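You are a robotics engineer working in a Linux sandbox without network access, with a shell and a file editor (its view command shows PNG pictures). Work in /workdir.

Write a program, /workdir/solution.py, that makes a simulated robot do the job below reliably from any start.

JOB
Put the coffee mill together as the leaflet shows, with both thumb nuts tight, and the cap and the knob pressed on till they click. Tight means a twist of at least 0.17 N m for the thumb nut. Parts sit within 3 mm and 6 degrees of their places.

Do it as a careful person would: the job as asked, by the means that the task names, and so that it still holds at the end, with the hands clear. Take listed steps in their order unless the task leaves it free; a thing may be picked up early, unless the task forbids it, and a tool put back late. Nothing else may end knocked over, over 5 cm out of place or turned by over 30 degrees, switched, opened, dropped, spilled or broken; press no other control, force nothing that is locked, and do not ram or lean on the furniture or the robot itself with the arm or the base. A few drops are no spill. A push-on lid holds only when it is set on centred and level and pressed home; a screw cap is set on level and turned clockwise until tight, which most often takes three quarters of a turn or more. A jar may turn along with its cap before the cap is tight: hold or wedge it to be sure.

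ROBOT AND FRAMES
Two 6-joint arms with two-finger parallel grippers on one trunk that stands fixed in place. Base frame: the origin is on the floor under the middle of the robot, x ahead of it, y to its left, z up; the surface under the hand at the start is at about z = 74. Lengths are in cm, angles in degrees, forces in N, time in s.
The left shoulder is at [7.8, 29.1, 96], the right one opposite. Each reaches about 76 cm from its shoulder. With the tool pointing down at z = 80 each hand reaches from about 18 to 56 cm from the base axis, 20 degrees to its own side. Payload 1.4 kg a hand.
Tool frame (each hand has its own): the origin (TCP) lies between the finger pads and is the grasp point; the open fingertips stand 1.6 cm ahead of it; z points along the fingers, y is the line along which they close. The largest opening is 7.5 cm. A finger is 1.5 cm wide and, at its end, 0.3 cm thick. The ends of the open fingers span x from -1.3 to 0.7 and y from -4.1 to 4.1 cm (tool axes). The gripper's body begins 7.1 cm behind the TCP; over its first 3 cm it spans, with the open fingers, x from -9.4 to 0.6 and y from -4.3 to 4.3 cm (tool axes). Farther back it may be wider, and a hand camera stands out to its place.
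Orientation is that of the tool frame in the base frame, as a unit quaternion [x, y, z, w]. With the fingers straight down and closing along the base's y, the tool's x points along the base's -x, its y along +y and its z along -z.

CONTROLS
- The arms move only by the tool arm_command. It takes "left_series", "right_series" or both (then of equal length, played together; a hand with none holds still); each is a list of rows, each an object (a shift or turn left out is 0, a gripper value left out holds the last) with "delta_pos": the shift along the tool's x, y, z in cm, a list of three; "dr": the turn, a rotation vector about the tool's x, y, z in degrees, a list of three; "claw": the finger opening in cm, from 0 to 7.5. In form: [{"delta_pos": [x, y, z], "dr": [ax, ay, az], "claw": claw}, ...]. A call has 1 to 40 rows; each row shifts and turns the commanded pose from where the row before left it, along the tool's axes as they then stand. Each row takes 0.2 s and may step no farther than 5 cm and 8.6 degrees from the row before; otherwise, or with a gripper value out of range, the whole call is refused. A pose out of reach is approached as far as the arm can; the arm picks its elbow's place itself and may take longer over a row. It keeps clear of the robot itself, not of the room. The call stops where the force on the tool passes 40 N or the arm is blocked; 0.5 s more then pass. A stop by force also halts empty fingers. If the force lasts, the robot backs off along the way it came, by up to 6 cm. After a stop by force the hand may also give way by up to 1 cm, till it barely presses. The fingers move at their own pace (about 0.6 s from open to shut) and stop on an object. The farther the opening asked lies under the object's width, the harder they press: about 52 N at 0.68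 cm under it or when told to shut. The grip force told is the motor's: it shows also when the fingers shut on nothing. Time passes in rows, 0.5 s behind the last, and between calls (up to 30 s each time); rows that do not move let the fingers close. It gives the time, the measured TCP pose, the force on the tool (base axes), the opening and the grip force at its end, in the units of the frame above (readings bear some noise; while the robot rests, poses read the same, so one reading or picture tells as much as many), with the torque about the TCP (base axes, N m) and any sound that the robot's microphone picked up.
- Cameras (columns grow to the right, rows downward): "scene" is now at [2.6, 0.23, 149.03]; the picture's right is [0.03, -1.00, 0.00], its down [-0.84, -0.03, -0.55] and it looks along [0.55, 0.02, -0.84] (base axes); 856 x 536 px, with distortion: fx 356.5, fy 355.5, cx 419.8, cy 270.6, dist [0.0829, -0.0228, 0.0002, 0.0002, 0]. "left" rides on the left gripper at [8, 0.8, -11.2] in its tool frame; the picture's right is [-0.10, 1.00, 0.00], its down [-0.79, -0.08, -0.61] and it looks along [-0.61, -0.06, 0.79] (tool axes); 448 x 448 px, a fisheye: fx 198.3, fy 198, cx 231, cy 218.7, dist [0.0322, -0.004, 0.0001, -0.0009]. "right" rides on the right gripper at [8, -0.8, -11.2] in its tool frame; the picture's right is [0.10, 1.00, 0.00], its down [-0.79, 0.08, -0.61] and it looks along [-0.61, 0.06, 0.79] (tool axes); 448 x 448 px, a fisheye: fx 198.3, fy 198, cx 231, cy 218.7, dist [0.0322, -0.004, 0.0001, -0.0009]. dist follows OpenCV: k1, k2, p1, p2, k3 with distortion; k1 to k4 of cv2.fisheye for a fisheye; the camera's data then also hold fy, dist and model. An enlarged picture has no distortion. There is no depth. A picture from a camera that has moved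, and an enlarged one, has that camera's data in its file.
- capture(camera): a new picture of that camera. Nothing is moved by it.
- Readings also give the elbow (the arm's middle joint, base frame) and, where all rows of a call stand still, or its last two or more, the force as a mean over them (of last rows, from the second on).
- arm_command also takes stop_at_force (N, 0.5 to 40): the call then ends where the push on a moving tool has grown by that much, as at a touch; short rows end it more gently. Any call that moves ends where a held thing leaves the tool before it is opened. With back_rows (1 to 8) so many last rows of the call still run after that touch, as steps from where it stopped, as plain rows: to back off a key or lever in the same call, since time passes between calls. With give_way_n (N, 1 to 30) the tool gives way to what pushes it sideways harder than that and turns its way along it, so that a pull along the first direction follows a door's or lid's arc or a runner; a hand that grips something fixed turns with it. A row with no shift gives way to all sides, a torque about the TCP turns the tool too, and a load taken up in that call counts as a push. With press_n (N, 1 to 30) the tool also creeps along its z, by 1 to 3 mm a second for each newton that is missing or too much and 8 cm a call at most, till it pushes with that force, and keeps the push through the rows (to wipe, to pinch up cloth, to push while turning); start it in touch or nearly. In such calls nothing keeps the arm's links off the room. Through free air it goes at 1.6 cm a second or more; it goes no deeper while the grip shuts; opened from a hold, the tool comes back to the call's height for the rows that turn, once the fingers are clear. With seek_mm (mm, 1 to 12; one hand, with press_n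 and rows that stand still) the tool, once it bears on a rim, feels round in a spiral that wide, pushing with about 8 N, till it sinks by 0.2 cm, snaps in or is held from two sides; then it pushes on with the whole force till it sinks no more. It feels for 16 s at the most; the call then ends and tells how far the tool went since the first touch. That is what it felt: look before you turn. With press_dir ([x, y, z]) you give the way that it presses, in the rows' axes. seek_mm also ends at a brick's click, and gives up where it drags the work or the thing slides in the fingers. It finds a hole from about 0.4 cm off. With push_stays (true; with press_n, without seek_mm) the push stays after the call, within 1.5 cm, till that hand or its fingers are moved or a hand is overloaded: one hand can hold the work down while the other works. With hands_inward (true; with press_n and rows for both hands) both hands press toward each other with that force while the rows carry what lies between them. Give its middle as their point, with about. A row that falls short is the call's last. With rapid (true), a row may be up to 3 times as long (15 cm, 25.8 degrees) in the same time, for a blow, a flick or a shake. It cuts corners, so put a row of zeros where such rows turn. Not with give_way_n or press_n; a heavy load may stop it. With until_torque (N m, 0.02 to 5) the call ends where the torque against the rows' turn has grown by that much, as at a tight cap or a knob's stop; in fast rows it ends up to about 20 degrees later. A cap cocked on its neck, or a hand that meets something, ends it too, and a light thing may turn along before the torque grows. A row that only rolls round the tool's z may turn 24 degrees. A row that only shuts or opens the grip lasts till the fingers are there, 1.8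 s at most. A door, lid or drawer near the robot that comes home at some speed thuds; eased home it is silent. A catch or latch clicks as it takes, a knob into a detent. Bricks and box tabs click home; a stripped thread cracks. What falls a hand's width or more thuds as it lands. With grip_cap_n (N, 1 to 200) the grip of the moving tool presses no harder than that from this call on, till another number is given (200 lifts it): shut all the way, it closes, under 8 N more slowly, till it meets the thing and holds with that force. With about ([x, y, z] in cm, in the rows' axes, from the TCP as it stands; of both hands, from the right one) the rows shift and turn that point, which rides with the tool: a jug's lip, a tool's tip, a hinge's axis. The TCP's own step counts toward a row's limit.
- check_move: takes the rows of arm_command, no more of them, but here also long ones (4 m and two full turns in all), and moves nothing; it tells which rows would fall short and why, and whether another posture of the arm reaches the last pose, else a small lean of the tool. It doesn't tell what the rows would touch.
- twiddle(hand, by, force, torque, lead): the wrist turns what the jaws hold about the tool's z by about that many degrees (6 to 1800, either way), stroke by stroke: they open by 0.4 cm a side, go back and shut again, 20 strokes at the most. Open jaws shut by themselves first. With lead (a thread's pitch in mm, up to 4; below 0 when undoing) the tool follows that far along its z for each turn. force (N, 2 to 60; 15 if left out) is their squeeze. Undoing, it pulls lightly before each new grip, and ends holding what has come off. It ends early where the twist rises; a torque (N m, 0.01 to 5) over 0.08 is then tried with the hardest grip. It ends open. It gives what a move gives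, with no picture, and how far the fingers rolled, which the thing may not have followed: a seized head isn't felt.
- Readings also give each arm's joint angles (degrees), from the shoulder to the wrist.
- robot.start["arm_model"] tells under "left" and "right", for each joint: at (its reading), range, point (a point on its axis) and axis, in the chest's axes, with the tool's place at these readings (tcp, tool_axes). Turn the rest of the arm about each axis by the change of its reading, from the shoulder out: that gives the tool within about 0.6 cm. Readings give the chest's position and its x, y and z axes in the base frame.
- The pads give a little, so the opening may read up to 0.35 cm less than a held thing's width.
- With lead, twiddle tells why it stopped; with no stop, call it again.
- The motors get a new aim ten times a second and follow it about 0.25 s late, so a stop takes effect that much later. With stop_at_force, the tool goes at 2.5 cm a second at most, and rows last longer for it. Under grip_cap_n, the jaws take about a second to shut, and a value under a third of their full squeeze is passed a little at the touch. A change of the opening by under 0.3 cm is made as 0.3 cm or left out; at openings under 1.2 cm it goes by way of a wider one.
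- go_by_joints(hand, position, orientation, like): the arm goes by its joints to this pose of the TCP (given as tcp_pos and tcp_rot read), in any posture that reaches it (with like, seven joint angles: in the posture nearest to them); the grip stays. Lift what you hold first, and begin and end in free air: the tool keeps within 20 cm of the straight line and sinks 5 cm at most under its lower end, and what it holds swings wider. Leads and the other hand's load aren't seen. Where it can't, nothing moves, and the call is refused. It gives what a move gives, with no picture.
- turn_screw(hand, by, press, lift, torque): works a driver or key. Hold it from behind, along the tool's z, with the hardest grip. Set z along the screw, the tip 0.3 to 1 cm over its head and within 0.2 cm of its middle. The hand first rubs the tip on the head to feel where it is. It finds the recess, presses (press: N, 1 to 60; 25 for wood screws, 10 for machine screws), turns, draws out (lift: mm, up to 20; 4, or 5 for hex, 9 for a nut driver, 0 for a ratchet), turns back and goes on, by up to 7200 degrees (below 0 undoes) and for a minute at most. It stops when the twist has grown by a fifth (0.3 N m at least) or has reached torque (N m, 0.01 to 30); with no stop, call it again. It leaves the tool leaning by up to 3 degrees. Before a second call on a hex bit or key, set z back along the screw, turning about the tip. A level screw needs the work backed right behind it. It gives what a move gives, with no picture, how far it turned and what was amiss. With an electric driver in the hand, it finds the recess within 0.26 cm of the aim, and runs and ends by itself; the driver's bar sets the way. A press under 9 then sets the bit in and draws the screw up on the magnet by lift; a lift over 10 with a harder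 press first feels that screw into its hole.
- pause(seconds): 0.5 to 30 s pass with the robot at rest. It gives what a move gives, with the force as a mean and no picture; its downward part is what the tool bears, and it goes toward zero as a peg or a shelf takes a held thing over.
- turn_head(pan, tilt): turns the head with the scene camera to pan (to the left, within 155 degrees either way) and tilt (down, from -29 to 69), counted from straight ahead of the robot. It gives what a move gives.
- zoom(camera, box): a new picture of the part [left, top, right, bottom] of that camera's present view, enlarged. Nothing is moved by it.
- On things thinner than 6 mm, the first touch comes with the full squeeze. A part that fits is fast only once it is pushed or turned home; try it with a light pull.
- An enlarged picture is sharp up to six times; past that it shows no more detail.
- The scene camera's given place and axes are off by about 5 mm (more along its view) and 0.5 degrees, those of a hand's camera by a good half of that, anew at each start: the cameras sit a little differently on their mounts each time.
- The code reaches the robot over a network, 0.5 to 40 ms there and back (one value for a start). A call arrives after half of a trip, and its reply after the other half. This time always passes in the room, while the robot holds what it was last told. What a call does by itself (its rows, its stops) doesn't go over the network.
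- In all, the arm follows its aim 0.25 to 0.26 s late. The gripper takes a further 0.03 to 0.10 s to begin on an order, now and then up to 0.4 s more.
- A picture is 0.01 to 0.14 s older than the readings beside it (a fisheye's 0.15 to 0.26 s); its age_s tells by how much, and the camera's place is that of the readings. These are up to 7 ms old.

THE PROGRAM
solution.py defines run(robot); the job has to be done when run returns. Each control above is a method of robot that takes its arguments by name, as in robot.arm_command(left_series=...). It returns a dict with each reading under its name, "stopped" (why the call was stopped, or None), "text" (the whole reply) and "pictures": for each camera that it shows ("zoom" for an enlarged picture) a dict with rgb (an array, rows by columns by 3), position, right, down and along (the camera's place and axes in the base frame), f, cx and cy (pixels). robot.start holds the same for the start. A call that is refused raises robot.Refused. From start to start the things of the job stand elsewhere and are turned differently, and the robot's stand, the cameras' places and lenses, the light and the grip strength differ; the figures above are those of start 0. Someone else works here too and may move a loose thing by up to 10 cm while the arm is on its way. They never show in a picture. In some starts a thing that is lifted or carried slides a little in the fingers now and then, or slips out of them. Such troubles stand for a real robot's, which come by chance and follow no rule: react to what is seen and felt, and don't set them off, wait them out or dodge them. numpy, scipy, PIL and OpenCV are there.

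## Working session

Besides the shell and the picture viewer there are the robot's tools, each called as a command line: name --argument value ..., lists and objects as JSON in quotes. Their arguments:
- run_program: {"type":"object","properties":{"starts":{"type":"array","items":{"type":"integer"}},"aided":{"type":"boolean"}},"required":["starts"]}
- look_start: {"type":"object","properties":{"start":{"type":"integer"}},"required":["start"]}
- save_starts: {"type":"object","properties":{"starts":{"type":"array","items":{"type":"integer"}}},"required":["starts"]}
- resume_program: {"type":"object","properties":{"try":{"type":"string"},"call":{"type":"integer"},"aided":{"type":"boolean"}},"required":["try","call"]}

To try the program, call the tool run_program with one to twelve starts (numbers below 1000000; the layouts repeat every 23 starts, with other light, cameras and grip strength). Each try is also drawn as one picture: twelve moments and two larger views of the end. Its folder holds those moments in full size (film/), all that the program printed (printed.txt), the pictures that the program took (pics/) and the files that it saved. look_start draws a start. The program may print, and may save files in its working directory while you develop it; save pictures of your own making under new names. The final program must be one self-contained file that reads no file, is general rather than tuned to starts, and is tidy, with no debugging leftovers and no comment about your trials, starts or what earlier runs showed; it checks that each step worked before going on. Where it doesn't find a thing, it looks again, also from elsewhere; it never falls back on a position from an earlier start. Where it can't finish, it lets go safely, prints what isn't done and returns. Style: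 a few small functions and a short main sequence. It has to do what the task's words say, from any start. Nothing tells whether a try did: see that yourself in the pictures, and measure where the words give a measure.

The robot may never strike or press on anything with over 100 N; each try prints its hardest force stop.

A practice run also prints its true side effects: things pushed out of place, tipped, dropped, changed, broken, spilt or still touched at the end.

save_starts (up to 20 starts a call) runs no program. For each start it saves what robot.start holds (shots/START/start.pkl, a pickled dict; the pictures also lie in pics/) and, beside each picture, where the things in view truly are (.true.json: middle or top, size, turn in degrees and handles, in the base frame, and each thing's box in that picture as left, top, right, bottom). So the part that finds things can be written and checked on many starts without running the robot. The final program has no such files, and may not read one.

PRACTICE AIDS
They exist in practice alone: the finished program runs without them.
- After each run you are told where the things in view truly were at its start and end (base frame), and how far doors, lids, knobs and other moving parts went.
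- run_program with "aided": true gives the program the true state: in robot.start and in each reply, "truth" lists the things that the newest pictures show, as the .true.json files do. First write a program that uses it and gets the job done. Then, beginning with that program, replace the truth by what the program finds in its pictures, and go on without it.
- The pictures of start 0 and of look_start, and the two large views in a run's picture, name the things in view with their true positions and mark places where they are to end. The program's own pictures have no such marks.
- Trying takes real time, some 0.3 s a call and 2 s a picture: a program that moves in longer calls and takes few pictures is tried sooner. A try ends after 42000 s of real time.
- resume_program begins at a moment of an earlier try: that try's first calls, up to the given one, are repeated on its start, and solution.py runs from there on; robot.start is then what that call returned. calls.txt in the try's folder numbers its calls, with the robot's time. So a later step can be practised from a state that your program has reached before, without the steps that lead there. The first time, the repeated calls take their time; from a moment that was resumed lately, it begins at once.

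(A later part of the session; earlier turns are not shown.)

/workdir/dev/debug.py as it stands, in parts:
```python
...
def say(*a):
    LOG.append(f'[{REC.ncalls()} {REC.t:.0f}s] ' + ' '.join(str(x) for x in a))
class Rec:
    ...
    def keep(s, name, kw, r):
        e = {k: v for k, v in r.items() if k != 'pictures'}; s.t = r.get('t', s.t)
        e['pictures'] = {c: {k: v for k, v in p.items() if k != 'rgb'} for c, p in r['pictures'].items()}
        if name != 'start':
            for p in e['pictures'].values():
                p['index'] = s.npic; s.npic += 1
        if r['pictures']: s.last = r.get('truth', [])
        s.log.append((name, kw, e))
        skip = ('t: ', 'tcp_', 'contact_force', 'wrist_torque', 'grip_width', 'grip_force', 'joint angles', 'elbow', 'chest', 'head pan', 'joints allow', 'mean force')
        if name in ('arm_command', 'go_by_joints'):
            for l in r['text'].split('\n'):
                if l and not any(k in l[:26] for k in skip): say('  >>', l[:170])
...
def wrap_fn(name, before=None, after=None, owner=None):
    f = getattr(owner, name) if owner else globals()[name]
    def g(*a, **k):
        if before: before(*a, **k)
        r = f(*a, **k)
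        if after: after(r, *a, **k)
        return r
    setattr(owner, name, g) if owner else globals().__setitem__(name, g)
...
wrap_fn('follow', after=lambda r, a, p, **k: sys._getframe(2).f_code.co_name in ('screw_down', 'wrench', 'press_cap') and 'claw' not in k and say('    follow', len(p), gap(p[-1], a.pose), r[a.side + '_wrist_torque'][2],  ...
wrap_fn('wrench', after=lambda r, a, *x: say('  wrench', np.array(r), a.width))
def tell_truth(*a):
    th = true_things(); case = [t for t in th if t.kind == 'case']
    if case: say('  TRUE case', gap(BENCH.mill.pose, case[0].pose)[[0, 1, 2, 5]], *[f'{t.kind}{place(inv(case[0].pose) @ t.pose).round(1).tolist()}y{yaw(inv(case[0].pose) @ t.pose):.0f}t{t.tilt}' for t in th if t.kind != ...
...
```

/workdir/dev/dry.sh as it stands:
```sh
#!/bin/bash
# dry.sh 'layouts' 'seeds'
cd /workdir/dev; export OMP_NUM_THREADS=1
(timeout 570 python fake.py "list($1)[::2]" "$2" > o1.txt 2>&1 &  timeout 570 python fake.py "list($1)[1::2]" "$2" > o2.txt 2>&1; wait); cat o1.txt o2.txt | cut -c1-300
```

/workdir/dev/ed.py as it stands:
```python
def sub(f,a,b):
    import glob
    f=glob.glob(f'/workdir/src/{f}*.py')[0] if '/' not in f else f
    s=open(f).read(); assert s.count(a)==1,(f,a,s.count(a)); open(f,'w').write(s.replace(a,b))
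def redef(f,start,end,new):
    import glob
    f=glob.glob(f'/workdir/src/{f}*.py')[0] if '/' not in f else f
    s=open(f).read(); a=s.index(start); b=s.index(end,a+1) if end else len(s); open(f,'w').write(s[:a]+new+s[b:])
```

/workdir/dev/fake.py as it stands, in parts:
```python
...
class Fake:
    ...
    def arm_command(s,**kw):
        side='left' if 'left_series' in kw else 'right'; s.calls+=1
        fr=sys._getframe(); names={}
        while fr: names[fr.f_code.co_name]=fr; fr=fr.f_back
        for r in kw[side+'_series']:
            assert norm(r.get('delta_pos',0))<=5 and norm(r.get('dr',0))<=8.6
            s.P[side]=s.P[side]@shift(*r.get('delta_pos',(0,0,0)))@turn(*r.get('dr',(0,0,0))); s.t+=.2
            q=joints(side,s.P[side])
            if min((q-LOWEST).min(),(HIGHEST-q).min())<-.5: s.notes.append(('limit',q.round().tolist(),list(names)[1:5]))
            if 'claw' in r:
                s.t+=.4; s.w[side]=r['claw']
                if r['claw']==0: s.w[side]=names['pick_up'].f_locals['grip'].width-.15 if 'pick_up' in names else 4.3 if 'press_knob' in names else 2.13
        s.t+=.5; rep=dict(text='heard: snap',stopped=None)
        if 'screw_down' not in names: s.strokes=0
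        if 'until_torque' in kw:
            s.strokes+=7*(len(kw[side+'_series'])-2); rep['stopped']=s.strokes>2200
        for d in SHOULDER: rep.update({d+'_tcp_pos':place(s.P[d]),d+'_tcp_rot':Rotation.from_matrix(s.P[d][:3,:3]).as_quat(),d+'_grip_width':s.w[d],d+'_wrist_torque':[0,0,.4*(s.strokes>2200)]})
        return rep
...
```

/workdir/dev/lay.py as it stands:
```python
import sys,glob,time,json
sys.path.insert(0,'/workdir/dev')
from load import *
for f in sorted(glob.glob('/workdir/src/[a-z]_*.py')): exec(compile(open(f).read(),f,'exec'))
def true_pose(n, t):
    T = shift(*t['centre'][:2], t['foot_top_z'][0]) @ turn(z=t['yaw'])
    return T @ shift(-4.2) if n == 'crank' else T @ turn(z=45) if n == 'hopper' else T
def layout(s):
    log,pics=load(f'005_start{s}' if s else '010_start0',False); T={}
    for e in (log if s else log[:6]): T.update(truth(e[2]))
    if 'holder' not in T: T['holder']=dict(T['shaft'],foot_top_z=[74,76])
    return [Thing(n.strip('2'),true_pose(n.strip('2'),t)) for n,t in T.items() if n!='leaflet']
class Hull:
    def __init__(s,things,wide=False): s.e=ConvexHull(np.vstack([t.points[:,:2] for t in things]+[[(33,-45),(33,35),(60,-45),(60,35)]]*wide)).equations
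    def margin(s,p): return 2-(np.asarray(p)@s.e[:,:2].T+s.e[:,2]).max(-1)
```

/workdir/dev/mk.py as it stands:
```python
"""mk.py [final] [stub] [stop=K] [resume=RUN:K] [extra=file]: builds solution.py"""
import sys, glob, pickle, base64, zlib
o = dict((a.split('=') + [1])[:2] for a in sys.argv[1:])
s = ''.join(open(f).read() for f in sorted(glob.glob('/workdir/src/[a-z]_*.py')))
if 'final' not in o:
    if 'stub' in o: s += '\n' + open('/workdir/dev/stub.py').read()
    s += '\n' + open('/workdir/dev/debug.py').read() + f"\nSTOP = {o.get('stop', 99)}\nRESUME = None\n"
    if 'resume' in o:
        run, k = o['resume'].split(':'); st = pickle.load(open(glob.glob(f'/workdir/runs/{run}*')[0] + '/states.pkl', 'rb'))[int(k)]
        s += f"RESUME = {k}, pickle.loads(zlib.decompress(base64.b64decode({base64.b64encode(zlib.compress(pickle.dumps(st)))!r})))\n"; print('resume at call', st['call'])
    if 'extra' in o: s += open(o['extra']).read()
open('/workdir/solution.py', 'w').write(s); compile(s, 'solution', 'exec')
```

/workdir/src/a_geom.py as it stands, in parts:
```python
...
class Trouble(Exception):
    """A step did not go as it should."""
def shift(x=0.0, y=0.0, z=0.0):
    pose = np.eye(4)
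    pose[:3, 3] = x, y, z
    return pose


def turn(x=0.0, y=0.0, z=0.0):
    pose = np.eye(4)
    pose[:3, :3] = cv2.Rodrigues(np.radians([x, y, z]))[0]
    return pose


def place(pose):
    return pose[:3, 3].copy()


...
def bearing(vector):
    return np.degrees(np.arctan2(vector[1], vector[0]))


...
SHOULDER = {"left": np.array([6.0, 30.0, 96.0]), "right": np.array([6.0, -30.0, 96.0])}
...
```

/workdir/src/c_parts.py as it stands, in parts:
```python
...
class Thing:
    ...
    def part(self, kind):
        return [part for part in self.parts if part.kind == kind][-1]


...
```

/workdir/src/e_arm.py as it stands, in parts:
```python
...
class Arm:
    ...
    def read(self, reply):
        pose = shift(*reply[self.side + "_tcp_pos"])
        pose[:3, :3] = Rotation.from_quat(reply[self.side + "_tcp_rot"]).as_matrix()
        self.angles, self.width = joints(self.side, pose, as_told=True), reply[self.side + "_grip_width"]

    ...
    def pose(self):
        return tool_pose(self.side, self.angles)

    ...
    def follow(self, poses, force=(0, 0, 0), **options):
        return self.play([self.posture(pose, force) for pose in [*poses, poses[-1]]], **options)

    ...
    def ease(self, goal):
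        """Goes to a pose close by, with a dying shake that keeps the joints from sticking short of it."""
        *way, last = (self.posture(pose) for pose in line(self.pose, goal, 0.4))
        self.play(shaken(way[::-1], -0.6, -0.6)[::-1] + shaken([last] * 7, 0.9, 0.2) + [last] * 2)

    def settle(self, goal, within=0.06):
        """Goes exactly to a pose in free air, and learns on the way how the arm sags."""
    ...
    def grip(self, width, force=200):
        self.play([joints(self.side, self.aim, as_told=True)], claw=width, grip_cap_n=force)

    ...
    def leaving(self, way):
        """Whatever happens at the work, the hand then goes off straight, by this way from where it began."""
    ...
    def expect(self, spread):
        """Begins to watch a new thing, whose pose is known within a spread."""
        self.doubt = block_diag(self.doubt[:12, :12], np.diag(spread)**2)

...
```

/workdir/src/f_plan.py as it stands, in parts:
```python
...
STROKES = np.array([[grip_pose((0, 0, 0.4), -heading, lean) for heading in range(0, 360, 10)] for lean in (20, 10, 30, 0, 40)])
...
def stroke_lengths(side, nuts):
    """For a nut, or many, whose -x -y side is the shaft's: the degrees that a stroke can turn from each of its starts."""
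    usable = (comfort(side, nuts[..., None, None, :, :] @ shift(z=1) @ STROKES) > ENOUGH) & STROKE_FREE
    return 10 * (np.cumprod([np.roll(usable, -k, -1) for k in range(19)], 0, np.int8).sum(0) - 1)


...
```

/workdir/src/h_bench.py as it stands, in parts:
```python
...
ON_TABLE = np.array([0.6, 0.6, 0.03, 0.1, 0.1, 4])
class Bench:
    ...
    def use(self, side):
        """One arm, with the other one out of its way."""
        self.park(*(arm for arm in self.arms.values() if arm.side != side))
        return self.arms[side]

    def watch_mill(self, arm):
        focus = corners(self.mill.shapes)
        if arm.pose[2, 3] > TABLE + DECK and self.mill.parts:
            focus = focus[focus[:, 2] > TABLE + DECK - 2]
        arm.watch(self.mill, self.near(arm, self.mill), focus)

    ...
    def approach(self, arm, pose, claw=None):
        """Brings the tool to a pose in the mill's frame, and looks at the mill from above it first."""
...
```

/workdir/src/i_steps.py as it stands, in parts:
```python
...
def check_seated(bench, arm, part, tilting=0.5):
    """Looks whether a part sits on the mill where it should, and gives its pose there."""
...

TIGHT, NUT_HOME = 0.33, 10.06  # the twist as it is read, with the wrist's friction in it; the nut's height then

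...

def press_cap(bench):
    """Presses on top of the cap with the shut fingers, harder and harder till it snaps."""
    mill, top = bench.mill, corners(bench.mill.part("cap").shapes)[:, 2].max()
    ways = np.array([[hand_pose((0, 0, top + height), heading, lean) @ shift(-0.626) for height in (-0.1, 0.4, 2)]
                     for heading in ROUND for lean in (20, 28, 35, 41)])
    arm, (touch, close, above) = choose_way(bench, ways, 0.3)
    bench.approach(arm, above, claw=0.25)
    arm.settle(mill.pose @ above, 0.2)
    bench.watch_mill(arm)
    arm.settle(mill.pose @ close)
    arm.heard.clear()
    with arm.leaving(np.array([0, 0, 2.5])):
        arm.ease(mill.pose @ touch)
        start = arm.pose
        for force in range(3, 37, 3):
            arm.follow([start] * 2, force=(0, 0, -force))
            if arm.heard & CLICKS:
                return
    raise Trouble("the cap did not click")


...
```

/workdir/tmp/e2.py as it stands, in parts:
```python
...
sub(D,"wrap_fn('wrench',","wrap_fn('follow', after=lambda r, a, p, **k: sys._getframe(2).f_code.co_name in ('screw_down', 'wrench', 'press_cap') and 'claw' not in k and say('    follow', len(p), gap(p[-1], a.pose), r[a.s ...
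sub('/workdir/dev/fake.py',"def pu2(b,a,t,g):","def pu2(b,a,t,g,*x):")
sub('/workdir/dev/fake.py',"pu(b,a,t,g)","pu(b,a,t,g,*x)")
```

```bash
cd /workdir; grep -v "    ease" runs/026_start2/log.txt | cut -c1-175 | awk 'NR<=14 || /STEP|TRUE|FEEL|found|site|check/' | head -50; echo ....; sed -n '/STEP 6/,/PRINT/p' runs/026_start2/log.txt | cut -c1-150
```

```text
[0 0s] STEP 0 looking the case over
[5 20s] fingers left 0.6 [  7.70   0.67 -10.72]
[7 22s]   watch l case 0.85 [ 1.13  0.26  0.53  3.19 -2.95 -1.98] [0.0, 0.0, 0.0, 0.0, 0.0, 0.0, 0.0, 0.0, 0.0, 0.0, 0.0, 0.0]
[9 26s]   watch l case 0.92 [ 0.15 -0.07 -0.03 -0.34 -0.17  0.20] [0.3, 0.0, 0.0, 0.7, 3.9, -1.6, 0.4, 1.1, 0.0, -0.0, 0.2, 0.0]
[11 31s]   watch l case 0.88 [-0.12 -0.37  0.30 -0.42 -0.45  0.10] [0.2, 0.0, -0.0, 0.9, 3.7, -1.8, 0.4, 1.1, 0.0, -0.0, 0.2, 0.0]
[14 47s] fingers right 0.6 [  8.01  -0.74 -11.18]
[16 49s]   watch r case 0.81 [ 0.89  2.70  2.00  3.37 -2.40  1.45] [0.0, 0.0, 0.0, 0.0, 0.0, 0.0, 0.0, 0.0, 0.0, 0.0, 0.0, 0.0]
[18 53s]   watch r case 0.89 [ 0.25  0.06  0.12  0.09 -0.20 -0.14] [0.3, 0.1, 0.1, 3.7, 1.6, 0.4, 1.5, 0.1, -0.1, -0.0, -0.1, -0.0]
[20 58s]   watch r case 0.80 [ 0.42 -0.11 -0.02  0.28 -0.56 -0.11] [0.3, 0.3, -0.1, 3.7, 1.6, 0.4, 1.4, 0.1, -0.0, -0.1, -0.0, -0.0]
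[20 58s] STEP 1 setting the case within reach
[20 58s] site [48.00  0.00 74.00] -130
[23 80s]   watch l case 0.87 [-0.49 -0.35  0.10 -0.25 -0.01 -0.58] [0.4, 0.2, -0.1, 1.3, 4.2, -1.1, 0.6, 1.1, -0.1, 0.1, -0.2, 0.0]
[25 84s]   watch l case 0.88 [ 0.06  0.16  0.05 -0.07  0.07  0.03] [0.6, 0.2, -0.0, 1.2, 4.2, -1.0, 0.6, 1.0, -0.1, 0.1, -0.1, 0.0]
[27 94s]     grip (4.5,) 2.67
[32 103s] STEP 2 the shaft
[59 170s]   check_seated r shaft 0.79 [-0.02  0.09  0.03 -0.03  0.13  2.11] 
[59 170s]   TRUE case [-0.07  0.17 -0.02  0.33] shaft[0.1, 0.1, 5.4]y89t0
[59 170s] STEP 3 the ring burr
[87 237s]   check_seated r ring 0.97 [-0.11 -0.10  0.16 -0.27  0.19 -0.00] 
[87 237s]   TRUE case [-0.07  0.13 -0.02  0.21] shaft[0.1, 0.1, 5.4]y89t0 ring[0.1, 0.1, 7.9]y180t0
[87 237s] STEP 4 the hopper
[111 304s]   FEEL at [0.13 0.23 1.66]
[114 317s]   found at [-0.07  0.03  1.33]
[118 325s]   check_seated l hopper 0.84 [-0.13 -0.07  0.01 -0.27  0.13  0.35] 
[118 325s]   TRUE case [-0.03  0.16 -0.05  0.43] shaft[0.0, 0.0, 5.4]y89t0 ring[0.1, 0.1, 7.9]y180t0 hopper[0.0, 0.0, 9.7]y45t0
[118 325s] STEP 5 the first nut
[140 372s]   FEEL at [ 0.04 -0.01  0.89]
[143 385s]   found at [-0.11 -0.19  0.27]
[147 390s]   check_seated l nut 0.62 [-0.11  0.25  0.21  0.61  0.96  0.01] 
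[147 390s]   TRUE case [-0.01  0.10 -0.02  0.26] shaft[0.0, 0.0, 5.4]y89t0 ring[0.1, 0.1, 7.9]y180t0 hopper[0.0, 0.0, 9.7]y46t0 nut[-5.0, -5.0, 10.7]y-31t0
[147 390s] STEP 6 tightening it
....
[147 390s] STEP 6 tightening it
[148 391s]     grip (3.3,) 3.27
[150 395s]   watch l case 0.85 [-0.12  0.15 -0.00  0.00  0.06  0.04] [0.8, 0.4, 0.4, 0.9, 4.4, -1.3, 0.6, 0.9, 0.0, 0.2, -0.5, 0.0]
[152 399s]   watch l case 0.83 [ 0.13 -0.13 -0.02  0.05  0.09  0.01] [0.8, 0.4, 0.4, 0.9, 4.4, -1.3, 0.7, 0.9, 0.1, 0.2, -0.5, 0.0]
[153 402s]     ease settle [-0.06  0.14  0.02 -0.38  0.08 -0.06]
[154 405s]     ease settle [-0.09  0.11 -0.19  0.37  0.30 -0.20]
[155 407s]     ease settle [-0.04  0.01  0.20 -0.04 -0.06  0.03]
[156 410s]     ease tighten [ 0.12 -0.09 -0.20 -0.04 -0.05  0.03]
[157 411s]     grip (0,) 2.16
[158 417s]   >> stopped in row 19 (left hand): the torque grew by the amount asked; the commanded pose is now the measured one
[159 418s]     follow 18 [-0.11 -0.05 -0.29  0.57 -0.26  0.84] -0.04 [2.3, -0.5, 1.3] 2.16
[160 419s]     follow 1 [-0.04  0.07 -0.45  1.59  0.01 -0.23] 0.01 [-1.0, 0.3, 8.7] 2.16
[160 419s]   wrench 0.01 2.16
[162 425s]     grip (0,) 2.25
[163 430s]     follow 18 [-0.11 -0.10  0.12  0.60  0.11 -0.16] 0.02 [-2.1, 0.6, 1.7] 2.25
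[165 436s]     grip (0,) 2.25
[166 442s]   >> stopped in row 19 (left hand): the torque grew by the amount asked; the commanded pose is now the measured one
[167 442s]     follow 18 [-0.22 -0.23  0.21  0.75  0.04  2.71] 0.0 [2.5, -0.6, 1.9] 2.25
[168 443s]     follow 1 [-0.09 -0.03  0.00  0.95 -0.37  0.50] 0.02 [3.5, -2.5, 11.4] 2.25
[168 443s]   wrench 0.02 2.25
[169 444s]   >> stops so far: 1, the hardest at 40 N
[169 444s]   >> stopped in row 1 (left hand): the force on the tool passed its limit at 40 N (the readings are from after the stop); the commanded pos
[170 445s]   >> stops so far: 1, the hardest at 40 N
[171 446s]   >> stops so far: 1, the hardest at 40 N
[171 446s]     grip (0,) 2.25
[172 447s]   >> stops so far: 1, the hardest at 40 N
[172 447s]   >> stopped in row 4 (left hand): the torque grew by the amount asked; the commanded pose is now the measured one
[173 448s]   >> stops so far: 1, the hardest at 40 N
[173 448s]     follow 18 [-0.06  0.29 -0.36  2.47 -0.74 12.72] 0.06 [-4.4, 1.4, -1.8] 2.25
[174 449s]   >> stops so far: 1, the hardest at 40 N
[174 449s]     follow 1 [ 0.04  0.40 -0.57  2.62 -0.76 -0.38] -0.06 [-3.4, 1.0, 8.9] 2.25
[175 450s]   >> stops so far: 1, the hardest at 40 N
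[175 450s]     follow 1 [ 0.04  0.42 -0.55  2.56 -0.49  0.31] 0.15 [-6.6, -0.1, 7.0] 2.25
[176 451s]   >> stops so far: 1, the hardest at 40 N
[176 451s]     follow 1 [ 0.09  0.43 -0.53  2.40 -0.46 -0.19] -0.01 [-1.8, -0.1, 7.1] 2.25
[176 451s]   wrench 0.15 2.25
[177 456s]   >> stops so far: 1, the hardest at 40 N
[178 457s]   >> stops so far: 1, the hardest at 40 N
[178 457s]     grip (0,) 2.13
[179 462s]   >> stops so far: 1, the hardest at 40 N
[179 462s]   >> stopped in row 16 (left hand): the torque grew by the amount asked; the commanded pose is now the measured one
[180 463s]   >> stops so far: 1, the hardest at 40 N
[180 463s]     follow 18 [-0.23 -0.17  0.17  0.53 -0.34 16.94] -0.05 [1.9, 0.3, 1.8] 2.13
[181 464s]   >> stops so far: 1, the hardest at 40 N
[181 464s]     follow 1 [-0.01  0.03 -0.06  1.27  0.05 -0.01] 0.04 [-4.6, 1.6, 10.6] 2.13
[182 465s]   >> stops so far: 1, the hardest at 40 N
[182 465s]     follow 1 [-0.03  0.04 -0.04  1.23 -0.00  0.21] 0.05 [-1.8, -0.4, 10.7] 2.13
[183 466s]   >> stops so far: 1, the hardest at 40 N
[183 466s]     follow 1 [-0.09  0.04 -0.05  1.13  0.20  0.01] 0.04 [-2.9, 1.3, 9.2] 2.13
[183 466s]   wrench 0.05 2.13
[184 471s]   >> stops so far: 1, the hardest at 40 N
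[185 472s]   >> stops so far: 1, the hardest at 40 N
[185 472s]     grip (0,) 2.25
[186 478s]   >> stops so far: 1, the hardest at 40 N
[186 478s]   >> stopped in row 19 (left hand): the torque grew by the amount asked; the commanded pose is now the measured one
[187 478s]   >> stops so far: 1, the hardest at 40 N
[187 478s]     follow 18 [-0.16 -0.07  0.09  0.76 -0.04  6.64] 0.01 [-1.3, -0.1, 1.0] 2.25
[188 479s]   >> stops so far: 1, the hardest at 40 N
[188 479s]     follow 1 [-0.10  0.03 -0.12  1.32  0.15 -0.09] 0.06 [2.1, -1.9, 9.7] 2.25
[189 480s]   >> stops so far: 1, the hardest at 40 N
[189 480s]     follow 1 [-0.12  0.09 -0.15  1.16  0.22  0.11] 0.03 [-7.8, 2.0, 8.8] 2.25
[189 480s]   wrench 0.06 2.25
[190 485s]   >> stops so far: 1, the hardest at 40 N
[191 486s]   >> stops so far: 1, the hardest at 40 N
[191 486s]     grip (0,) 2.25
[192 492s]   >> stops so far: 1, the hardest at 40 N
[192 492s]   >> stopped in row 18 (left hand): the torque grew by the amount asked; the commanded pose is now the measured one
[193 493s]   >> stops so far: 1, the hardest at 40 N
[193 493s]     follow 18 [-0.22 -0.16  0.03  0.91 -0.20  6.75] -0.05 [2.1, -0.5, 1.8] 2.25
[194 494s]   >> stops so far: 1, the hardest at 40 N
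[194 494s]     follow 1 [-0.07 -0.01 -0.19  1.28 -0.05 -0.20] 0.02 [0.8, -1.5, 10.7] 2.25
[195 495s]   >> stops so far: 1, the hardest at 40 N
[195 495s]     follow 1 [-0.17 -0.05 -0.19  1.17  0.03 -0.28] 0.1 [-7.8, 1.4, 8.5] 2.25
[195 495s]   wrench 0.1 2.25
[196 500s]   >> stops so far: 1, the hardest at 40 N
[197 501s]   >> stops so far: 1, the hardest at 40 N
[197 501s]     grip (0,) 2.13
[198 505s]   >> stops so far: 1, the hardest at 40 N
[198 505s]   >> stopped in row 15 (left hand): the torque grew by the amount asked; the commanded pose is now the measured one
[199 506s]   >> stops so far: 1, the hardest at 40 N
[199 506s]     follow 18 [-0.25 -0.15  0.10  0.46 -0.32 24.36] -0.08 [2.8, -0.9, 1.8] 2.13
[200 507s]   >> stops so far: 1, the hardest at 40 N
[200 507s]     follow 1 [-0.01 -0.00 -0.11  1.20 -0.09  0.15] 0.06 [-4.8, -0.9, 8.4] 2.13
[201 508s]   >> stops so far: 1, the hardest at 40 N
[201 508s]     follow 1 [-0.05 -0.02 -0.08  1.08 -0.05  0.09] 0.04 [2.6, -1.9, 9.0] 2.13
[202 509s]   >> stops so far: 1, the hardest at 40 N
[202 509s]     follow 1 [-0.12  0.00 -0.14  1.40  0.04 -0.13] 0.03 [-6.9, 1.0, 8.3] 2.13
[203 510s]   >> stops so far: 1, the hardest at 40 N
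[203 510s]     follow 1 [-0.15  0.03 -0.13  1.19  0.11  0.02] -0.02 [-5.7, 0.6, 7.1] 2.13
[203 510s]   wrench 0.06 2.13
[204 515s]   >> stops so far: 1, the hardest at 40 N
[205 516s]   >> stops so far: 1, the hardest at 40 N
[205 516s]     grip (0,) 2.25
[206 522s]   >> stops so far: 1, the hardest at 40 N
[206 522s]   >> stopped in row 17 (left hand): the torque grew by the amount asked; the commanded pose is now the measured one
[207 523s]   >> stops so far: 1, the hardest at 40 N
[207 523s]     follow 18 [-0.21 -0.16  0.00  0.80 -0.12 13.75] -0.01 [3.7, -1.0, 2.1] 2.25
[208 524s]   >> stops so far: 1, the hardest at 40 N
[208 524s]     follow 1 [-0.06 -0.03 -0.16  1.24 -0.01 -0.25] 0.02 [0.1, -0.9, 9.5] 2.25
[209 525s]   >> stops so far: 1, the hardest at 40 N
[209 525s]     follow 1 [-0.12 -0.01 -0.17  1.11 -0.21  0.26] 0.03 [-1.4, -0.4, 8.9] 2.25
[210 526s]   >> stops so far: 1, the hardest at 40 N
[210 526s]     follow 1 [-0.17 -0.02 -0.18  1.21 -0.00  0.24] 0.03 [-1.3, 0.6, 8.4] 2.25
[210 526s]   wrench 0.03 2.25
[211 530s]   >> stops so far: 1, the hardest at 40 N
[212 532s]   >> stops so far: 1, the hardest at 40 N
[212 532s]     grip (0,) 2.25
[213 538s]   >> stops so far: 1, the hardest at 40 N
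[213 538s]   >> stopped in row 19 (left hand): the torque grew by the amount asked; the commanded pose is now the measured one
[214 539s]   >> stops so far: 1, the hardest at 40 N
[214 539s]     follow 18 [-0.25 -0.16  0.01  0.95 -0.04  1.51] -0.05 [-0.5, 0.6, 2.5] 2.25
[215 540s]   >> stops so far: 1, the hardest at 40 N
[215 540s]     follow 1 [-0.13  0.01 -0.16  1.42 -0.05 -0.04] -0.02 [-2.2, 0.8, 8.4] 2.25
[215 540s]   wrench 0 2.25
[216 545s]   >> stops so far: 1, the hardest at 40 N
[217 546s]   >> stops so far: 1, the hardest at 40 N
[217 546s]     grip (0,) 2.13
[218 552s]   >> stops so far: 1, the hardest at 40 N
[218 552s]   >> stopped in row 19 (left hand): the torque grew by the amount asked; the commanded pose is now the measured one
[219 552s]   >> stops so far: 1, the hardest at 40 N
[219 552s]     follow 18 [-0.16 -0.10  0.15  0.72  0.04  7.97] -0.01 [4.6, -1.3, 0.4] 2.13
[220 553s]   >> stops so far: 1, the hardest at 40 N
[220 553s]     follow 1 [-0.08  0.00 -0.07  1.31  0.02  0.04] 0.02 [-2.2, -0.1, 9.8] 2.13
[221 554s]   >> stops so far: 1, the hardest at 40 N
[221 554s]     follow 1 [-0.09  0.01 -0.05  1.26  0.07 -0.30] 0.0 [-1.3, 0.2, 10.2] 2.13
[221 554s]   wrench 0.02 2.13
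[222 559s]   >> stops so far: 1, the hardest at 40 N
[223 560s]   >> stops so far: 1, the hardest at 40 N
[223 560s]     grip (0,) 2.25
[224 566s]   >> stops so far: 1, the hardest at 40 N
[224 566s]   >> stopped in row 19 (left hand): the torque grew by the amount asked; the commanded pose is now the measured one
[225 567s]   >> stops so far: 1, the hardest at 40 N
[225 567s]     follow 18 [-0.15  0.02  0.11  0.86  0.02  1.42] 0.03 [0.6, -1.0, -0.5] 2.25
[226 568s]   >> stops so far: 1, the hardest at 40 N
[226 568s]     follow 1 [-0.11  0.06 -0.13  1.36 -0.05  0.23] 0.02 [-2.9, 0.7, 8.3] 2.25
[226 568s]   wrench 0.02 2.25
[227 573s]   >> stops so far: 1, the hardest at 40 N
[228 574s]   >> stops so far: 1, the hardest at 40 N
[228 574s]     grip (0,) 2.25
[229 580s]   >> stops so far: 1, the hardest at 40 N
[229 580s]     follow 18 [-0.19 -0.17 -0.00  0.71  0.22 -0.04] 0.03 [0.6, -0.3, 3.2] 2.13
[230 584s]   >> stops so far: 1, the hardest at 40 N
[231 586s]   >> stops so far: 1, the hardest at 40 N
[231 586s]     grip (0,) 2.25
[232 591s]   >> stops so far: 1, the hardest at 40 N
[232 591s]   >> stopped in row 17 (left hand): the torque grew by the amount asked; the commanded pose is now the measured one
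[233 592s]   >> stops so far: 1, the hardest at 40 N
[233 592s]     follow 18 [-0.20 -0.17  0.00  0.62 -0.11  9.57] 0.03 [0.7, -0.1, 2.0] 2.22
[234 593s]   >> stops so far: 1, the hardest at 40 N
[234 593s]     follow 1 [-0.09  0.01 -0.21  1.15  0.27 -0.35] 0.01 [-7.5, 1.3, 8.3] 2.19
[235 594s]   >> stops so far: 1, the hardest at 40 N
[235 594s]     follow 1 [-0.14  0.02 -0.19  1.06  0.25 -0.14] 0.01 [-3.1, 1.6, 9.0] 2.19
[235 594s]   wrench 0.01 2.19
[236 599s]   >> stops so far: 1, the hardest at 40 N
[237 600s]   >> stops so far: 1, the hardest at 40 N
[237 600s]     grip (0,) 2.28
[238 606s]   >> stops so far: 1, the hardest at 40 N
[238 606s]   >> stopped in row 17 (left hand): the torque grew by the amount asked; the commanded pose is now the measured one
[239 607s]   >> stops so far: 1, the hardest at 40 N
[239 607s]     follow 18 [-0.24 -0.15  0.06  0.76 -0.28 16.50] -0.07 [6.6, -2.0, 1.0] 2.28
[240 608s]   >> stops so far: 1, the hardest at 40 N
[240 608s]     follow 1 [-0.04  0.05 -0.12  1.33 -0.14  0.19] 0.01 [-1.9, 0.0, 8.9] 2.28
[241 608s]   >> stops so far: 1, the hardest at 40 N
[241 608s]     follow 1 [-0.07  0.05 -0.13  1.44 -0.03 -0.06] 0.01 [-1.2, 0.3, 9.2] 2.28
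[242 610s]   >> stops so far: 1, the hardest at 40 N
[242 610s]     follow 1 [-0.12  0.06 -0.16  1.46  0.01  0.21] 0.02 [-3.2, 1.0, 8.2] 2.28
[242 610s]   wrench 0.02 2.28
[243 614s]   >> stops so far: 1, the hardest at 40 N
[244 616s]   >> stops so far: 1, the hardest at 40 N
[244 616s]     grip (0,) 2.13
[245 621s]   >> stops so far: 1, the hardest at 40 N
[245 621s]   >> stopped in row 18 (left hand): the torque grew by the amount asked; the commanded pose is now the measured one
[246 622s]   >> stops so far: 1, the hardest at 40 N
[246 622s]     follow 18 [-0.22 -0.16 -0.02  1.07 -0.01  9.43] -0.05 [3.4, -1.2, 2.0] 2.1
[247 622s]   >> stops so far: 1, the hardest at 40 N
[247 622s]     follow 1 [-0.13 -0.08 -0.19  1.54 -0.09  0.03] 0.02 [-2.0, 0.0, 10.1] 2.1
[248 623s]   >> stops so far: 1, the hardest at 40 N
[248 623s]     follow 1 [-0.18 -0.01 -0.23  1.40  0.20 -0.08] 0.08 [-9.0, 2.8, 7.8] 2.13
[248 623s]   wrench 0.08 2.13
[249 628s]   >> stops so far: 1, the hardest at 40 N
[250 630s]   >> stops so far: 1, the hardest at 40 N
[250 630s]     grip (0,) 2.25
[251 636s]   >> stops so far: 1, the hardest at 40 N
[251 636s]   >> stopped in row 18 (left hand): the torque grew by the amount asked; the commanded pose is now the measured one
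[252 637s]   >> stops so far: 1, the hardest at 40 N
[252 637s]     follow 18 [-0.26 -0.23  0.06  0.74 -0.06  5.15] -0.01 [0.3, -0.3, 0.7] 2.25
[253 638s]   >> stops so far: 1, the hardest at 40 N
[253 638s]     follow 1 [-0.10 -0.04 -0.14  1.27  0.13 -0.75] -0.02 [1.8, -1.2, 11.0] 2.25
[254 639s]   >> stops so far: 1, the hardest at 40 N
[254 639s]     follow 1 [-0.20  0.01 -0.16  1.16  0.22  0.10] 0.07 [-5.8, 1.9, 8.5] 2.25
[254 639s]   wrench 0.07 2.25
[255 644s]   >> stops so far: 1, the hardest at 40 N
[256 645s]   >> stops so far: 1, the hardest at 40 N
[256 645s]     grip (0,) 2.25
[257 651s]   >> stops so far: 1, the hardest at 40 N
[257 651s]     follow 18 [-0.15 -0.11  0.01  0.71  0.13  0.23] -0.05 [-3.9, 0.6, 1.9] 2.22
[258 656s]   >> stops so far: 1, the hardest at 40 N
[259 657s]   >> stops so far: 1, the hardest at 40 N
[259 657s]     grip (0,) 2.13
[260 662s]   >> stops so far: 1, the hardest at 40 N
[260 662s]   >> stopped in row 15 (left hand): the torque grew by the amount asked; the commanded pose is now the measured one
[261 662s]   >> stops so far: 1, the hardest at 40 N
[261 662s]     follow 18 [-0.29 -0.17  0.09  0.42 -0.28 32.16] -0.03 [0.9, 0.0, 1.5] 2.1
[262 663s]   >> stops so far: 1, the hardest at 40 N
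[262 663s]     follow 1 [ 0.01 -0.07 -0.10  0.53 -0.06  0.17] -0.01 [3.2, -1.1, 10.5] 2.1
[263 664s]   >> stops so far: 1, the hardest at 40 N
[263 664s]     follow 1 [-0.05 -0.05 -0.12  0.66 -0.13  0.42] 0.01 [-3.2, 0.3, 8.7] 2.1
[264 665s]   >> stops so far: 1, the hardest at 40 N
[264 665s]     follow 1 [-0.09 -0.04 -0.11  1.03 -0.29  0.52] 0.04 [-1.3, -1.1, 8.4] 2.1
[265 666s]   >> stops so far: 1, the hardest at 40 N
[265 666s]     follow 1 [-0.09 -0.02 -0.15  1.06 -0.20  0.13] 0.06 [-7.4, 0.0, 8.2] 2.1
[266 667s]   >> stops so far: 1, the hardest at 40 N
[266 667s]     follow 1 [-0.13 -0.03 -0.14  1.12 -0.01 -0.19] 0.07 [-4.4, 0.5, 7.4] 2.1
[266 667s]   wrench 0.07 2.1
[267 672s]   >> stops so far: 1, the hardest at 40 N
[268 673s]   >> stops so far: 1, the hardest at 40 N
[268 673s]     grip (0,) 2.28
[269 680s]   >> stops so far: 1, the hardest at 40 N
[269 680s]     follow 18 [ 0.63 -0.09 -0.05  0.32 -0.68  2.39] 0.5 [-5.7, 1.0, 0.3] 2.28
[270 685s]   >> stops so far: 1, the hardest at 40 N
[271 686s]   >> stops so far: 1, the hardest at 40 N
[271 686s]     grip (0,) 2.13
[272 688s]   >> stops so far: 1, the hardest at 40 N
[272 688s]   >> stopped in row 7 (left hand): the held thing left the tool; the commanded pose is now the measured one
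[273 689s]   >> stops so far: 1, the hardest at 40 N
[273 689s]     follow 18 [-1.38  1.14 -0.26  3.36 -0.67 86.37] -0.02 [-0.1, -0.5, 0.7] 0.0
[274 690s]   >> stops so far: 1, the hardest at 40 N
[274 690s]     follow 1 [-2.44  1.49 -3.59  4.15  6.08  0.73] -0.01 [-3.3, 2.7, 0.0] 0.0
[275 691s]   >> stops so far: 1, the hardest at 40 N
[275 691s]     follow 1 [-2.37  1.28 -3.46  4.28  5.42  0.94] 0.01 [-1.4, 1.7, 0.1] 0.0
[276 692s]   >> stops so far: 1, the hardest at 40 N
[276 692s]     follow 1 [-2.25  1.47 -3.55  4.66  5.59  0.70] 0.04 [-2.0, 0.6, 0.6] 0.0
[277 693s]   >> stops so far: 1, the hardest at 40 N
[277 693s]     follow 1 [-2.05  1.52 -3.46  4.87  5.29  1.29] 0.01 [-0.8, -0.2, 0.0] 0.0
[278 694s]   >> stops so far: 1, the hardest at 40 N
[278 694s]     follow 1 [-1.92  1.64 -3.43  5.16  4.96  1.28] 0.01 [-5.9, 2.0, 0.3] 0.0
[278 694s]   wrench 0.04 0.0
[279 697s]   >> stops so far: 1, the hardest at 40 N
[280 698s]   >> stops so far: 1, the hardest at 40 N
[280 698s]     grip (0,) 0.0
[281 701s]   >> stops so far: 1, the hardest at 40 N
[281 701s] PRINT Trouble: the fingers did not close on the nut
```

```bash
cd /workdir; cat > tmp/e3.py <<'EOF'
import sys; sys.path.insert(0,'/workdir/dev')
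from ed import *
redef('i','TIGHT, NUT_HOME','def press_cap(','''TIGHT = 0.33  # N m as read, with the wrist's friction in it
WIND_UP = 0.025  # N m for each degree that the hand turns on at a tight nut
NUT_HOME, PITCH = 10.06, 0.1


def screw_down(arm, nut, stroke, length):
    """Whole strokes while the nut is still high on its stud; then short turns, with a reading of the twist after each."""
    angle, twists = 0, [0]
    arm.grip(0)
    while twists[-1] < TIGHT and min(twists[-3:]) < 0.75 * TIGHT:
        if angle >= length:
            arm.follow([stroke(angle)])
            arm.follow([stroke(max(back, 0)) for back in np.arange(angle, -16, -8)], claw=3.3)
            arm.grip(0)
            angle = 0
        to_go = (nut.pose[2, 3] - NUT_HOME) / PITCH * 360
        if not 1.9 < arm.width < 2.6 or to_go < -2500:
            raise Trouble("the nut does not follow the fingers")
        step = min(length - angle, max(to_go - 450, (TIGHT + 0.05 - max(twists[-1], 0.05)) / WIND_UP))
        reply = arm.follow([stroke(on) for on in np.linspace(angle, angle + step, int(step / 8) + 2)[1:]], force=(0, 0, -4))
        twists.append(reply[arm.side + "_wrist_torque"][2])
        angle, nut.pose = angle + step, shift(z=-PITCH * step / 360) @ nut.pose
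    arm.follow([arm.pose])


def tighten(bench):
    """Screws the last nut down."""
    def stroke(angle):
        return mill.pose @ stud @ turn(z=-angle) @ STROKES[lean, first]

    mill, nut = bench.mill, bench.mill.part("nut")
    stud = turn(z=bearing(place(nut.pose)) - 45) @ shift(5, 5, NUT_HOME + 0.05)
    lengths = np.array([stroke_lengths(side, mill.pose @ stud) for side in SHOULDER])
    (side, lean, first), length = np.unravel_index(lengths.argmax(), lengths.shape), lengths.max()
    if length < 20:
        raise Trouble("no arm gets at the nut")
    arm, up = bench.use(list(SHOULDER)[side]), shift(z=2.2)
    bench.approach(arm, inv(mill.pose) @ up @ stroke(length / 2), claw=3.3)
    for angles in np.arange(length / 2, length, 8), np.arange(length, 0, -8):
        arm.follow([up @ stroke(angle) for angle in angles])
        bench.watch_mill(arm)
    arm.settle(up @ stroke(0), 0.15)
    with arm.leaving(np.array([0, 0, 1])):
        arm.ease(stroke(0))
        screw_down(arm, nut, stroke, length)
    nut.pose = shift(*place(nut.pose)[:2], NUT_HOME)
    arm.expect(ON_TABLE)
    bench.watch_mill(arm)
    check_seated(bench, arm, nut)


''')
D='/workdir/dev/debug.py'
sub(D,"'mean force')","'mean force', 'stops so far')")
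s=open(D).read(); s='\n'.join(l for l in s.split('\n') if not l.startswith("wrap_fn('wrench'")); s=s.replace("def tell_truth","wrap_fn('screw_down', after=lambda r, a, nut, s, l: say('  screwed', l, round(nut.pose[2, 3], 3)))\ndef tell_truth"); open(D,'w').write(s)
F='/workdir/dev/fake.py'
sub(F,"""        if 'until_torque' in kw:
            s.strokes+=7*(len(kw[side+'_series'])-2); rep['stopped']=s.strokes>2200
""","""        else: s.strokes=(10.7-names['screw_down'].f_locals['nut'].pose[2,3])*3600
""")
EOF
python tmp/e3.py; dev/dry.sh '[4,2]' '[0]'; python dev/mk.py stub resume=026:6
```

```text
4 0 [ 44. -10.] -140 Rslide Rshaft Rring Lhopper Lnut Lnut Llid Rspacer Rcrank Rcap Rknob Ldrawer | sim 1149 calls 414 pics 107 cpu 50 []
2 0 [48. -0.] -150 Lslide Rshaft Rring Lhopper Lnut Lnut Llid Rspacer Rcrank* Rcap Rknob Ldrawer*> Ldrawer | sim 1183 calls 427 pics 111 cpu 46 []
resume at call 147
```

resume_program --try "026_start2" --call 147 --aided true

```text
start 2: the program ran to its end; ended at 1444 s after 414 calls; force stops 0; side effects: none; picture: runs/027_start2/film.png
truly, at the start (base frame, cm): coffee mill case middle [55.3, 0.8, 79.7], turned -152.0 degrees; burr shaft middle [46.8, -19.4, 81.7], turned -58.0 degrees; ring burr middle [34.9, -5.1, 75.4], turned 113.0 degrees; bean hopper middle [57.6, 21.5, 76.3], turned -95.0 degrees; hopper lid middle [54.4, 40.0, 74.8], turned 96.0 degrees; steel spacer middle [67.2, -23.7, 74.5], turned 112.0 degrees; mill crank middle [46.8, -41.3, 75.0], turned -65.0 degrees; grounds drawer middle [37.7, 15.8, 76.2], turned -2.0 degrees; thumb nut middle [44.3, 30.0, 74.7], turned -67.0 degrees; thumb nut middle [33.9, 33.5, 74.7], turned -171.0 degrees; shaft cap middle [42.8, -10.7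, 74.9], turned -160.0 degrees; crank knob middle [39.0, -26.4, 75.7], turned 47.0 degrees; shaft holder middle [46.8, -19.4, 75.0], turned -58.0 degrees
truly, at the end (base frame, cm): coffee mill case middle [47.8, 1.0, 79.7], turned -133.0 degrees; burr shaft middle [47.8, 1.0, 86.1], turned -44.0 degrees; ring burr middle [47.8, 1.0, 83.3], turned 50.0 degrees; bean hopper middle [47.8, 1.0, 86.0], turned -133.0 degrees; hopper lid middle [47.7, 1.0, 88.7], turned 26.0 degrees; steel spacer middle [74.2, -15.2, 74.8], turned -137.0 degrees; mill crank middle [46.8, -41.3, 75.0], turned -65.0 degrees; grounds drawer middle [37.7, 15.8, 76.2], turned -2.0 degrees; thumb nut middle [47.5, 8.0, 84.8], turned 177.0 degrees; thumb nut middle [48.0, -6.1, 84.8], turned 19.0 degrees; shaft cap middle [42.8, -10.7, 74.9], turned -160.0 degrees; crank knob middle [39.0, -26.4, 75.7], turned 47.0 degrees
[291 step 7] Trouble: the nut does not go on
[323 step 7] Trouble: the nut does not go on
[376 step 8] Trouble: the hand did not get to its place
[391 step 8] Trouble: the hand did not get to its place
[546 step 10] Trouble: the fingers did not get down to the spacer
[558 step 10] Trouble: the spacer slipped out of the fingers
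[560 step 10] Trouble: no arm can pick up the spacer
[561 step 10] Trouble: no arm can pick up the spacer
[561 step 10] Not done: the spacer, the crank, the cap, pressing it on, the knob, pressing it on, the drawer, shutting it
real 1473 cpu 55 pics 57 feels 2
```

```bash
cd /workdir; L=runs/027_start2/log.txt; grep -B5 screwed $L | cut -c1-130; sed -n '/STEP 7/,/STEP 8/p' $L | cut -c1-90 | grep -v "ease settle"
```

```text
[246 614s]     follow 2 [-0.06  0.66  0.33  1.28 -0.86  1.75] 0.06 [-0.6, 1.0, 4.9] 2.1
[247 615s]     follow 2 [ 0.05  0.66  0.35  1.60 -1.24  1.87] 0.16 [0.3, 0.5, 4.7] 2.1
[248 616s]     follow 2 [ 0.12  0.61  0.34  1.51 -0.82  2.34] 0.22 [-1.1, 0.3, 4.7] 2.1
[249 617s]     follow 1 [ 0.10  0.60  0.34  1.46 -0.70  2.51] 0.33 [-1.8, 1.9, 4.7] 2.1
[250 618s]     follow 1 [ 0.02  0.02  0.12 -0.27 -0.60  0.65] 0.0 [3.8, -1.7, -1.3] 2.1
[250 618s]   screwed 120 10.1
--
[503 1292s]     follow 2 [-0.26  0.05  0.53 -0.02 -0.59  1.81] 0.11 [1.6, 0.0, 5.8] 2.1
[504 1293s]     follow 2 [-0.22  0.04  0.51  0.21 -1.10  2.16] 0.24 [1.6, 0.4, 4.9] 2.1
[505 1294s]     follow 1 [-0.23  0.13  0.52  0.43 -1.25  2.39] 0.3 [2.3, 0.7, 4.6] 2.1
[506 1295s]     follow 1 [-0.16  0.09  0.49  0.03 -1.08  2.53] 0.35 [0.5, -1.0, 7.8] 2.13
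[507 1296s]     follow 1 [-0.07  0.23  0.20  0.40 -0.14  0.56] 0.06 [2.1, 1.7, -1.7] 2.13
[507 1296s]   screwed 120 10.089
[253 620s] STEP 7 the second nut
[253 620s] pick left nut [33.90 33.50 74.00] lean 35 w 2.35 q [ 18.00  22.00 138.00  16.00
[255 630s]   watch l nut 0.66 [-0.04  0.23  0.07  1.03  0.46  0.04] [0.8, 0.4, 0.6, 0.6, 4
[258 637s]   watch l nut 0.73 [-0.04  0.00  0.00  0.74  0.30  0.00] [0.9, 0.4, 0.6, 0.7, 4
[259 640s]     ease reach_down [ 0.09  0.07  0.08 -0.01 -0.07  0.08]
[260 641s]     grip (0,) 2.1
[262 643s]   see_load l nut 0.77 [ 0.15 -0.01 -0.01  0.57 -0.51  0.00] 
[264 651s]   watch l case 0.82 [ 0.20 -0.21  0.07 -0.23 -0.13 -0.04] [0.9, 0.4, 0.6, 0.7, 
[266 654s]   watch l case 0.81 [ 0.14  0.19  0.03 -0.03 -0.23  0.37] [0.8, 0.4, 0.6, 0.8, 
[269 660s]   see_load l nut 0.86 [ 0.01 -0.07 -0.02 -0.18  0.32 -0.00] 
[270 660s]   watch l case 0.82 [-0.04 -0.11 -0.01 -0.23  0.01 -0.21] [0.8, 0.4, 0.6, 0.8, 
[275 673s]     ease slide_home [ 0.08 -0.12  0.41 -0.28 -0.42  0.07]
[276 675s]     ease slide_home [ 0.27 -0.27  0.72 -0.46 -0.74 -0.03]
[276 675s]   FEEL at [0.02 0.42 0.82]
[291 738s] PRINT Trouble: the nut does not go on
[297 762s]   watch l case 0.82 [-0.04 -0.19 -0.00 -0.07  0.00 -0.93] [0.8, 0.5, 0.6, 0.9, 
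[299 765s]   watch l case 0.83 [ 0.04  0.06  0.06 -0.06 -0.09  0.10] [0.9, 0.5, 0.6, 0.9, 
[301 769s]   see_load l nut 0.84 [-0.03  0.06  0.04  0.85  0.52  0.00] 
[302 769s]   watch l case 0.82 [ 0.01 -0.01 -0.02 -0.11 -0.01 -0.02] [0.9, 0.5, 0.6, 0.9, 
[307 782s]     ease slide_home [ 0.15 -0.17  0.47 -0.34 -0.48 -0.35]
[308 784s]     ease slide_home [ 0.19 -0.23  0.73 -0.48 -0.50 -0.36]
[308 784s]   FEEL at [0.05 0.32 0.83]
[323 846s] PRINT Trouble: the nut does not go on
[323 846s] put down [33.86 33.65 74.01] -171
[325 856s]   see_load l nut 0.78 [-0.02  0.04  0.04  0.71  0.35  0.01] 
[330 872s]     ease put_down [-0.26 -0.13  0.10 -0.24  0.50 -0.12]
[335 888s] pick left nut [33.80 33.50 74.00] lean 35 w 2.35 q [ -9.00  21.00 138.00  15.00
[337 896s]   watch l nut 0.62 [-0.32  0.01  0.02 -0.46  1.43  0.06] [0.9, 0.5, 0.6, 0.9, 4
[341 906s]   watch l nut 0.73 [ 0.03 -0.11 -0.04 -0.40  1.05  0.10] [0.8, 0.5, 0.6, 0.9, 4
[342 909s]     ease reach_down [-0.12  0.03 -0.06  0.07  0.08  0.21]
[343 910s]     grip (0,) 2.13
[345 912s]   see_load l nut 0.75 [-0.14  0.04  0.02 -0.00  0.40  0.00] 
[348 922s]   watch l case 0.83 [-0.04 -0.08 -0.00  0.09 -0.01 -0.83] [0.8, 0.5, 0.7, 0.9, 
[350 926s]   watch l case 0.78 [ 0.08  0.16  0.07  0.14 -0.05  0.30] [0.9, 0.4, 0.7, 0.8, 
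[354 935s]   see_load l nut 0.85 [ 0.02 -0.09 -0.03 -0.18 -0.05  0.00] 
[355 935s]   watch l case 0.81 [ 0.01 -0.05 -0.02 -0.24  0.03 -0.25] [0.9, 0.5, 0.7, 0.8, 
[358 943s]     ease slide_home [-0.01  0.01  0.01 -0.11 -0.12 -0.06]
[359 945s]     ease slide_home [-0.10 -0.04  0.17 -0.17 -0.02 -0.03]
[362 948s]   check_seated l nut 0.98 [-0.02  0.25  0.08 -1.24 -0.49 -0.01] 
[362 948s]   TRUE case [-0.03 -0.01 -0.01  0.71] shaft[-0.0, 0.0, 5.4]y89t0 ring[0.1, 0.1,
[362 948s] STEP 8 tightening it
```

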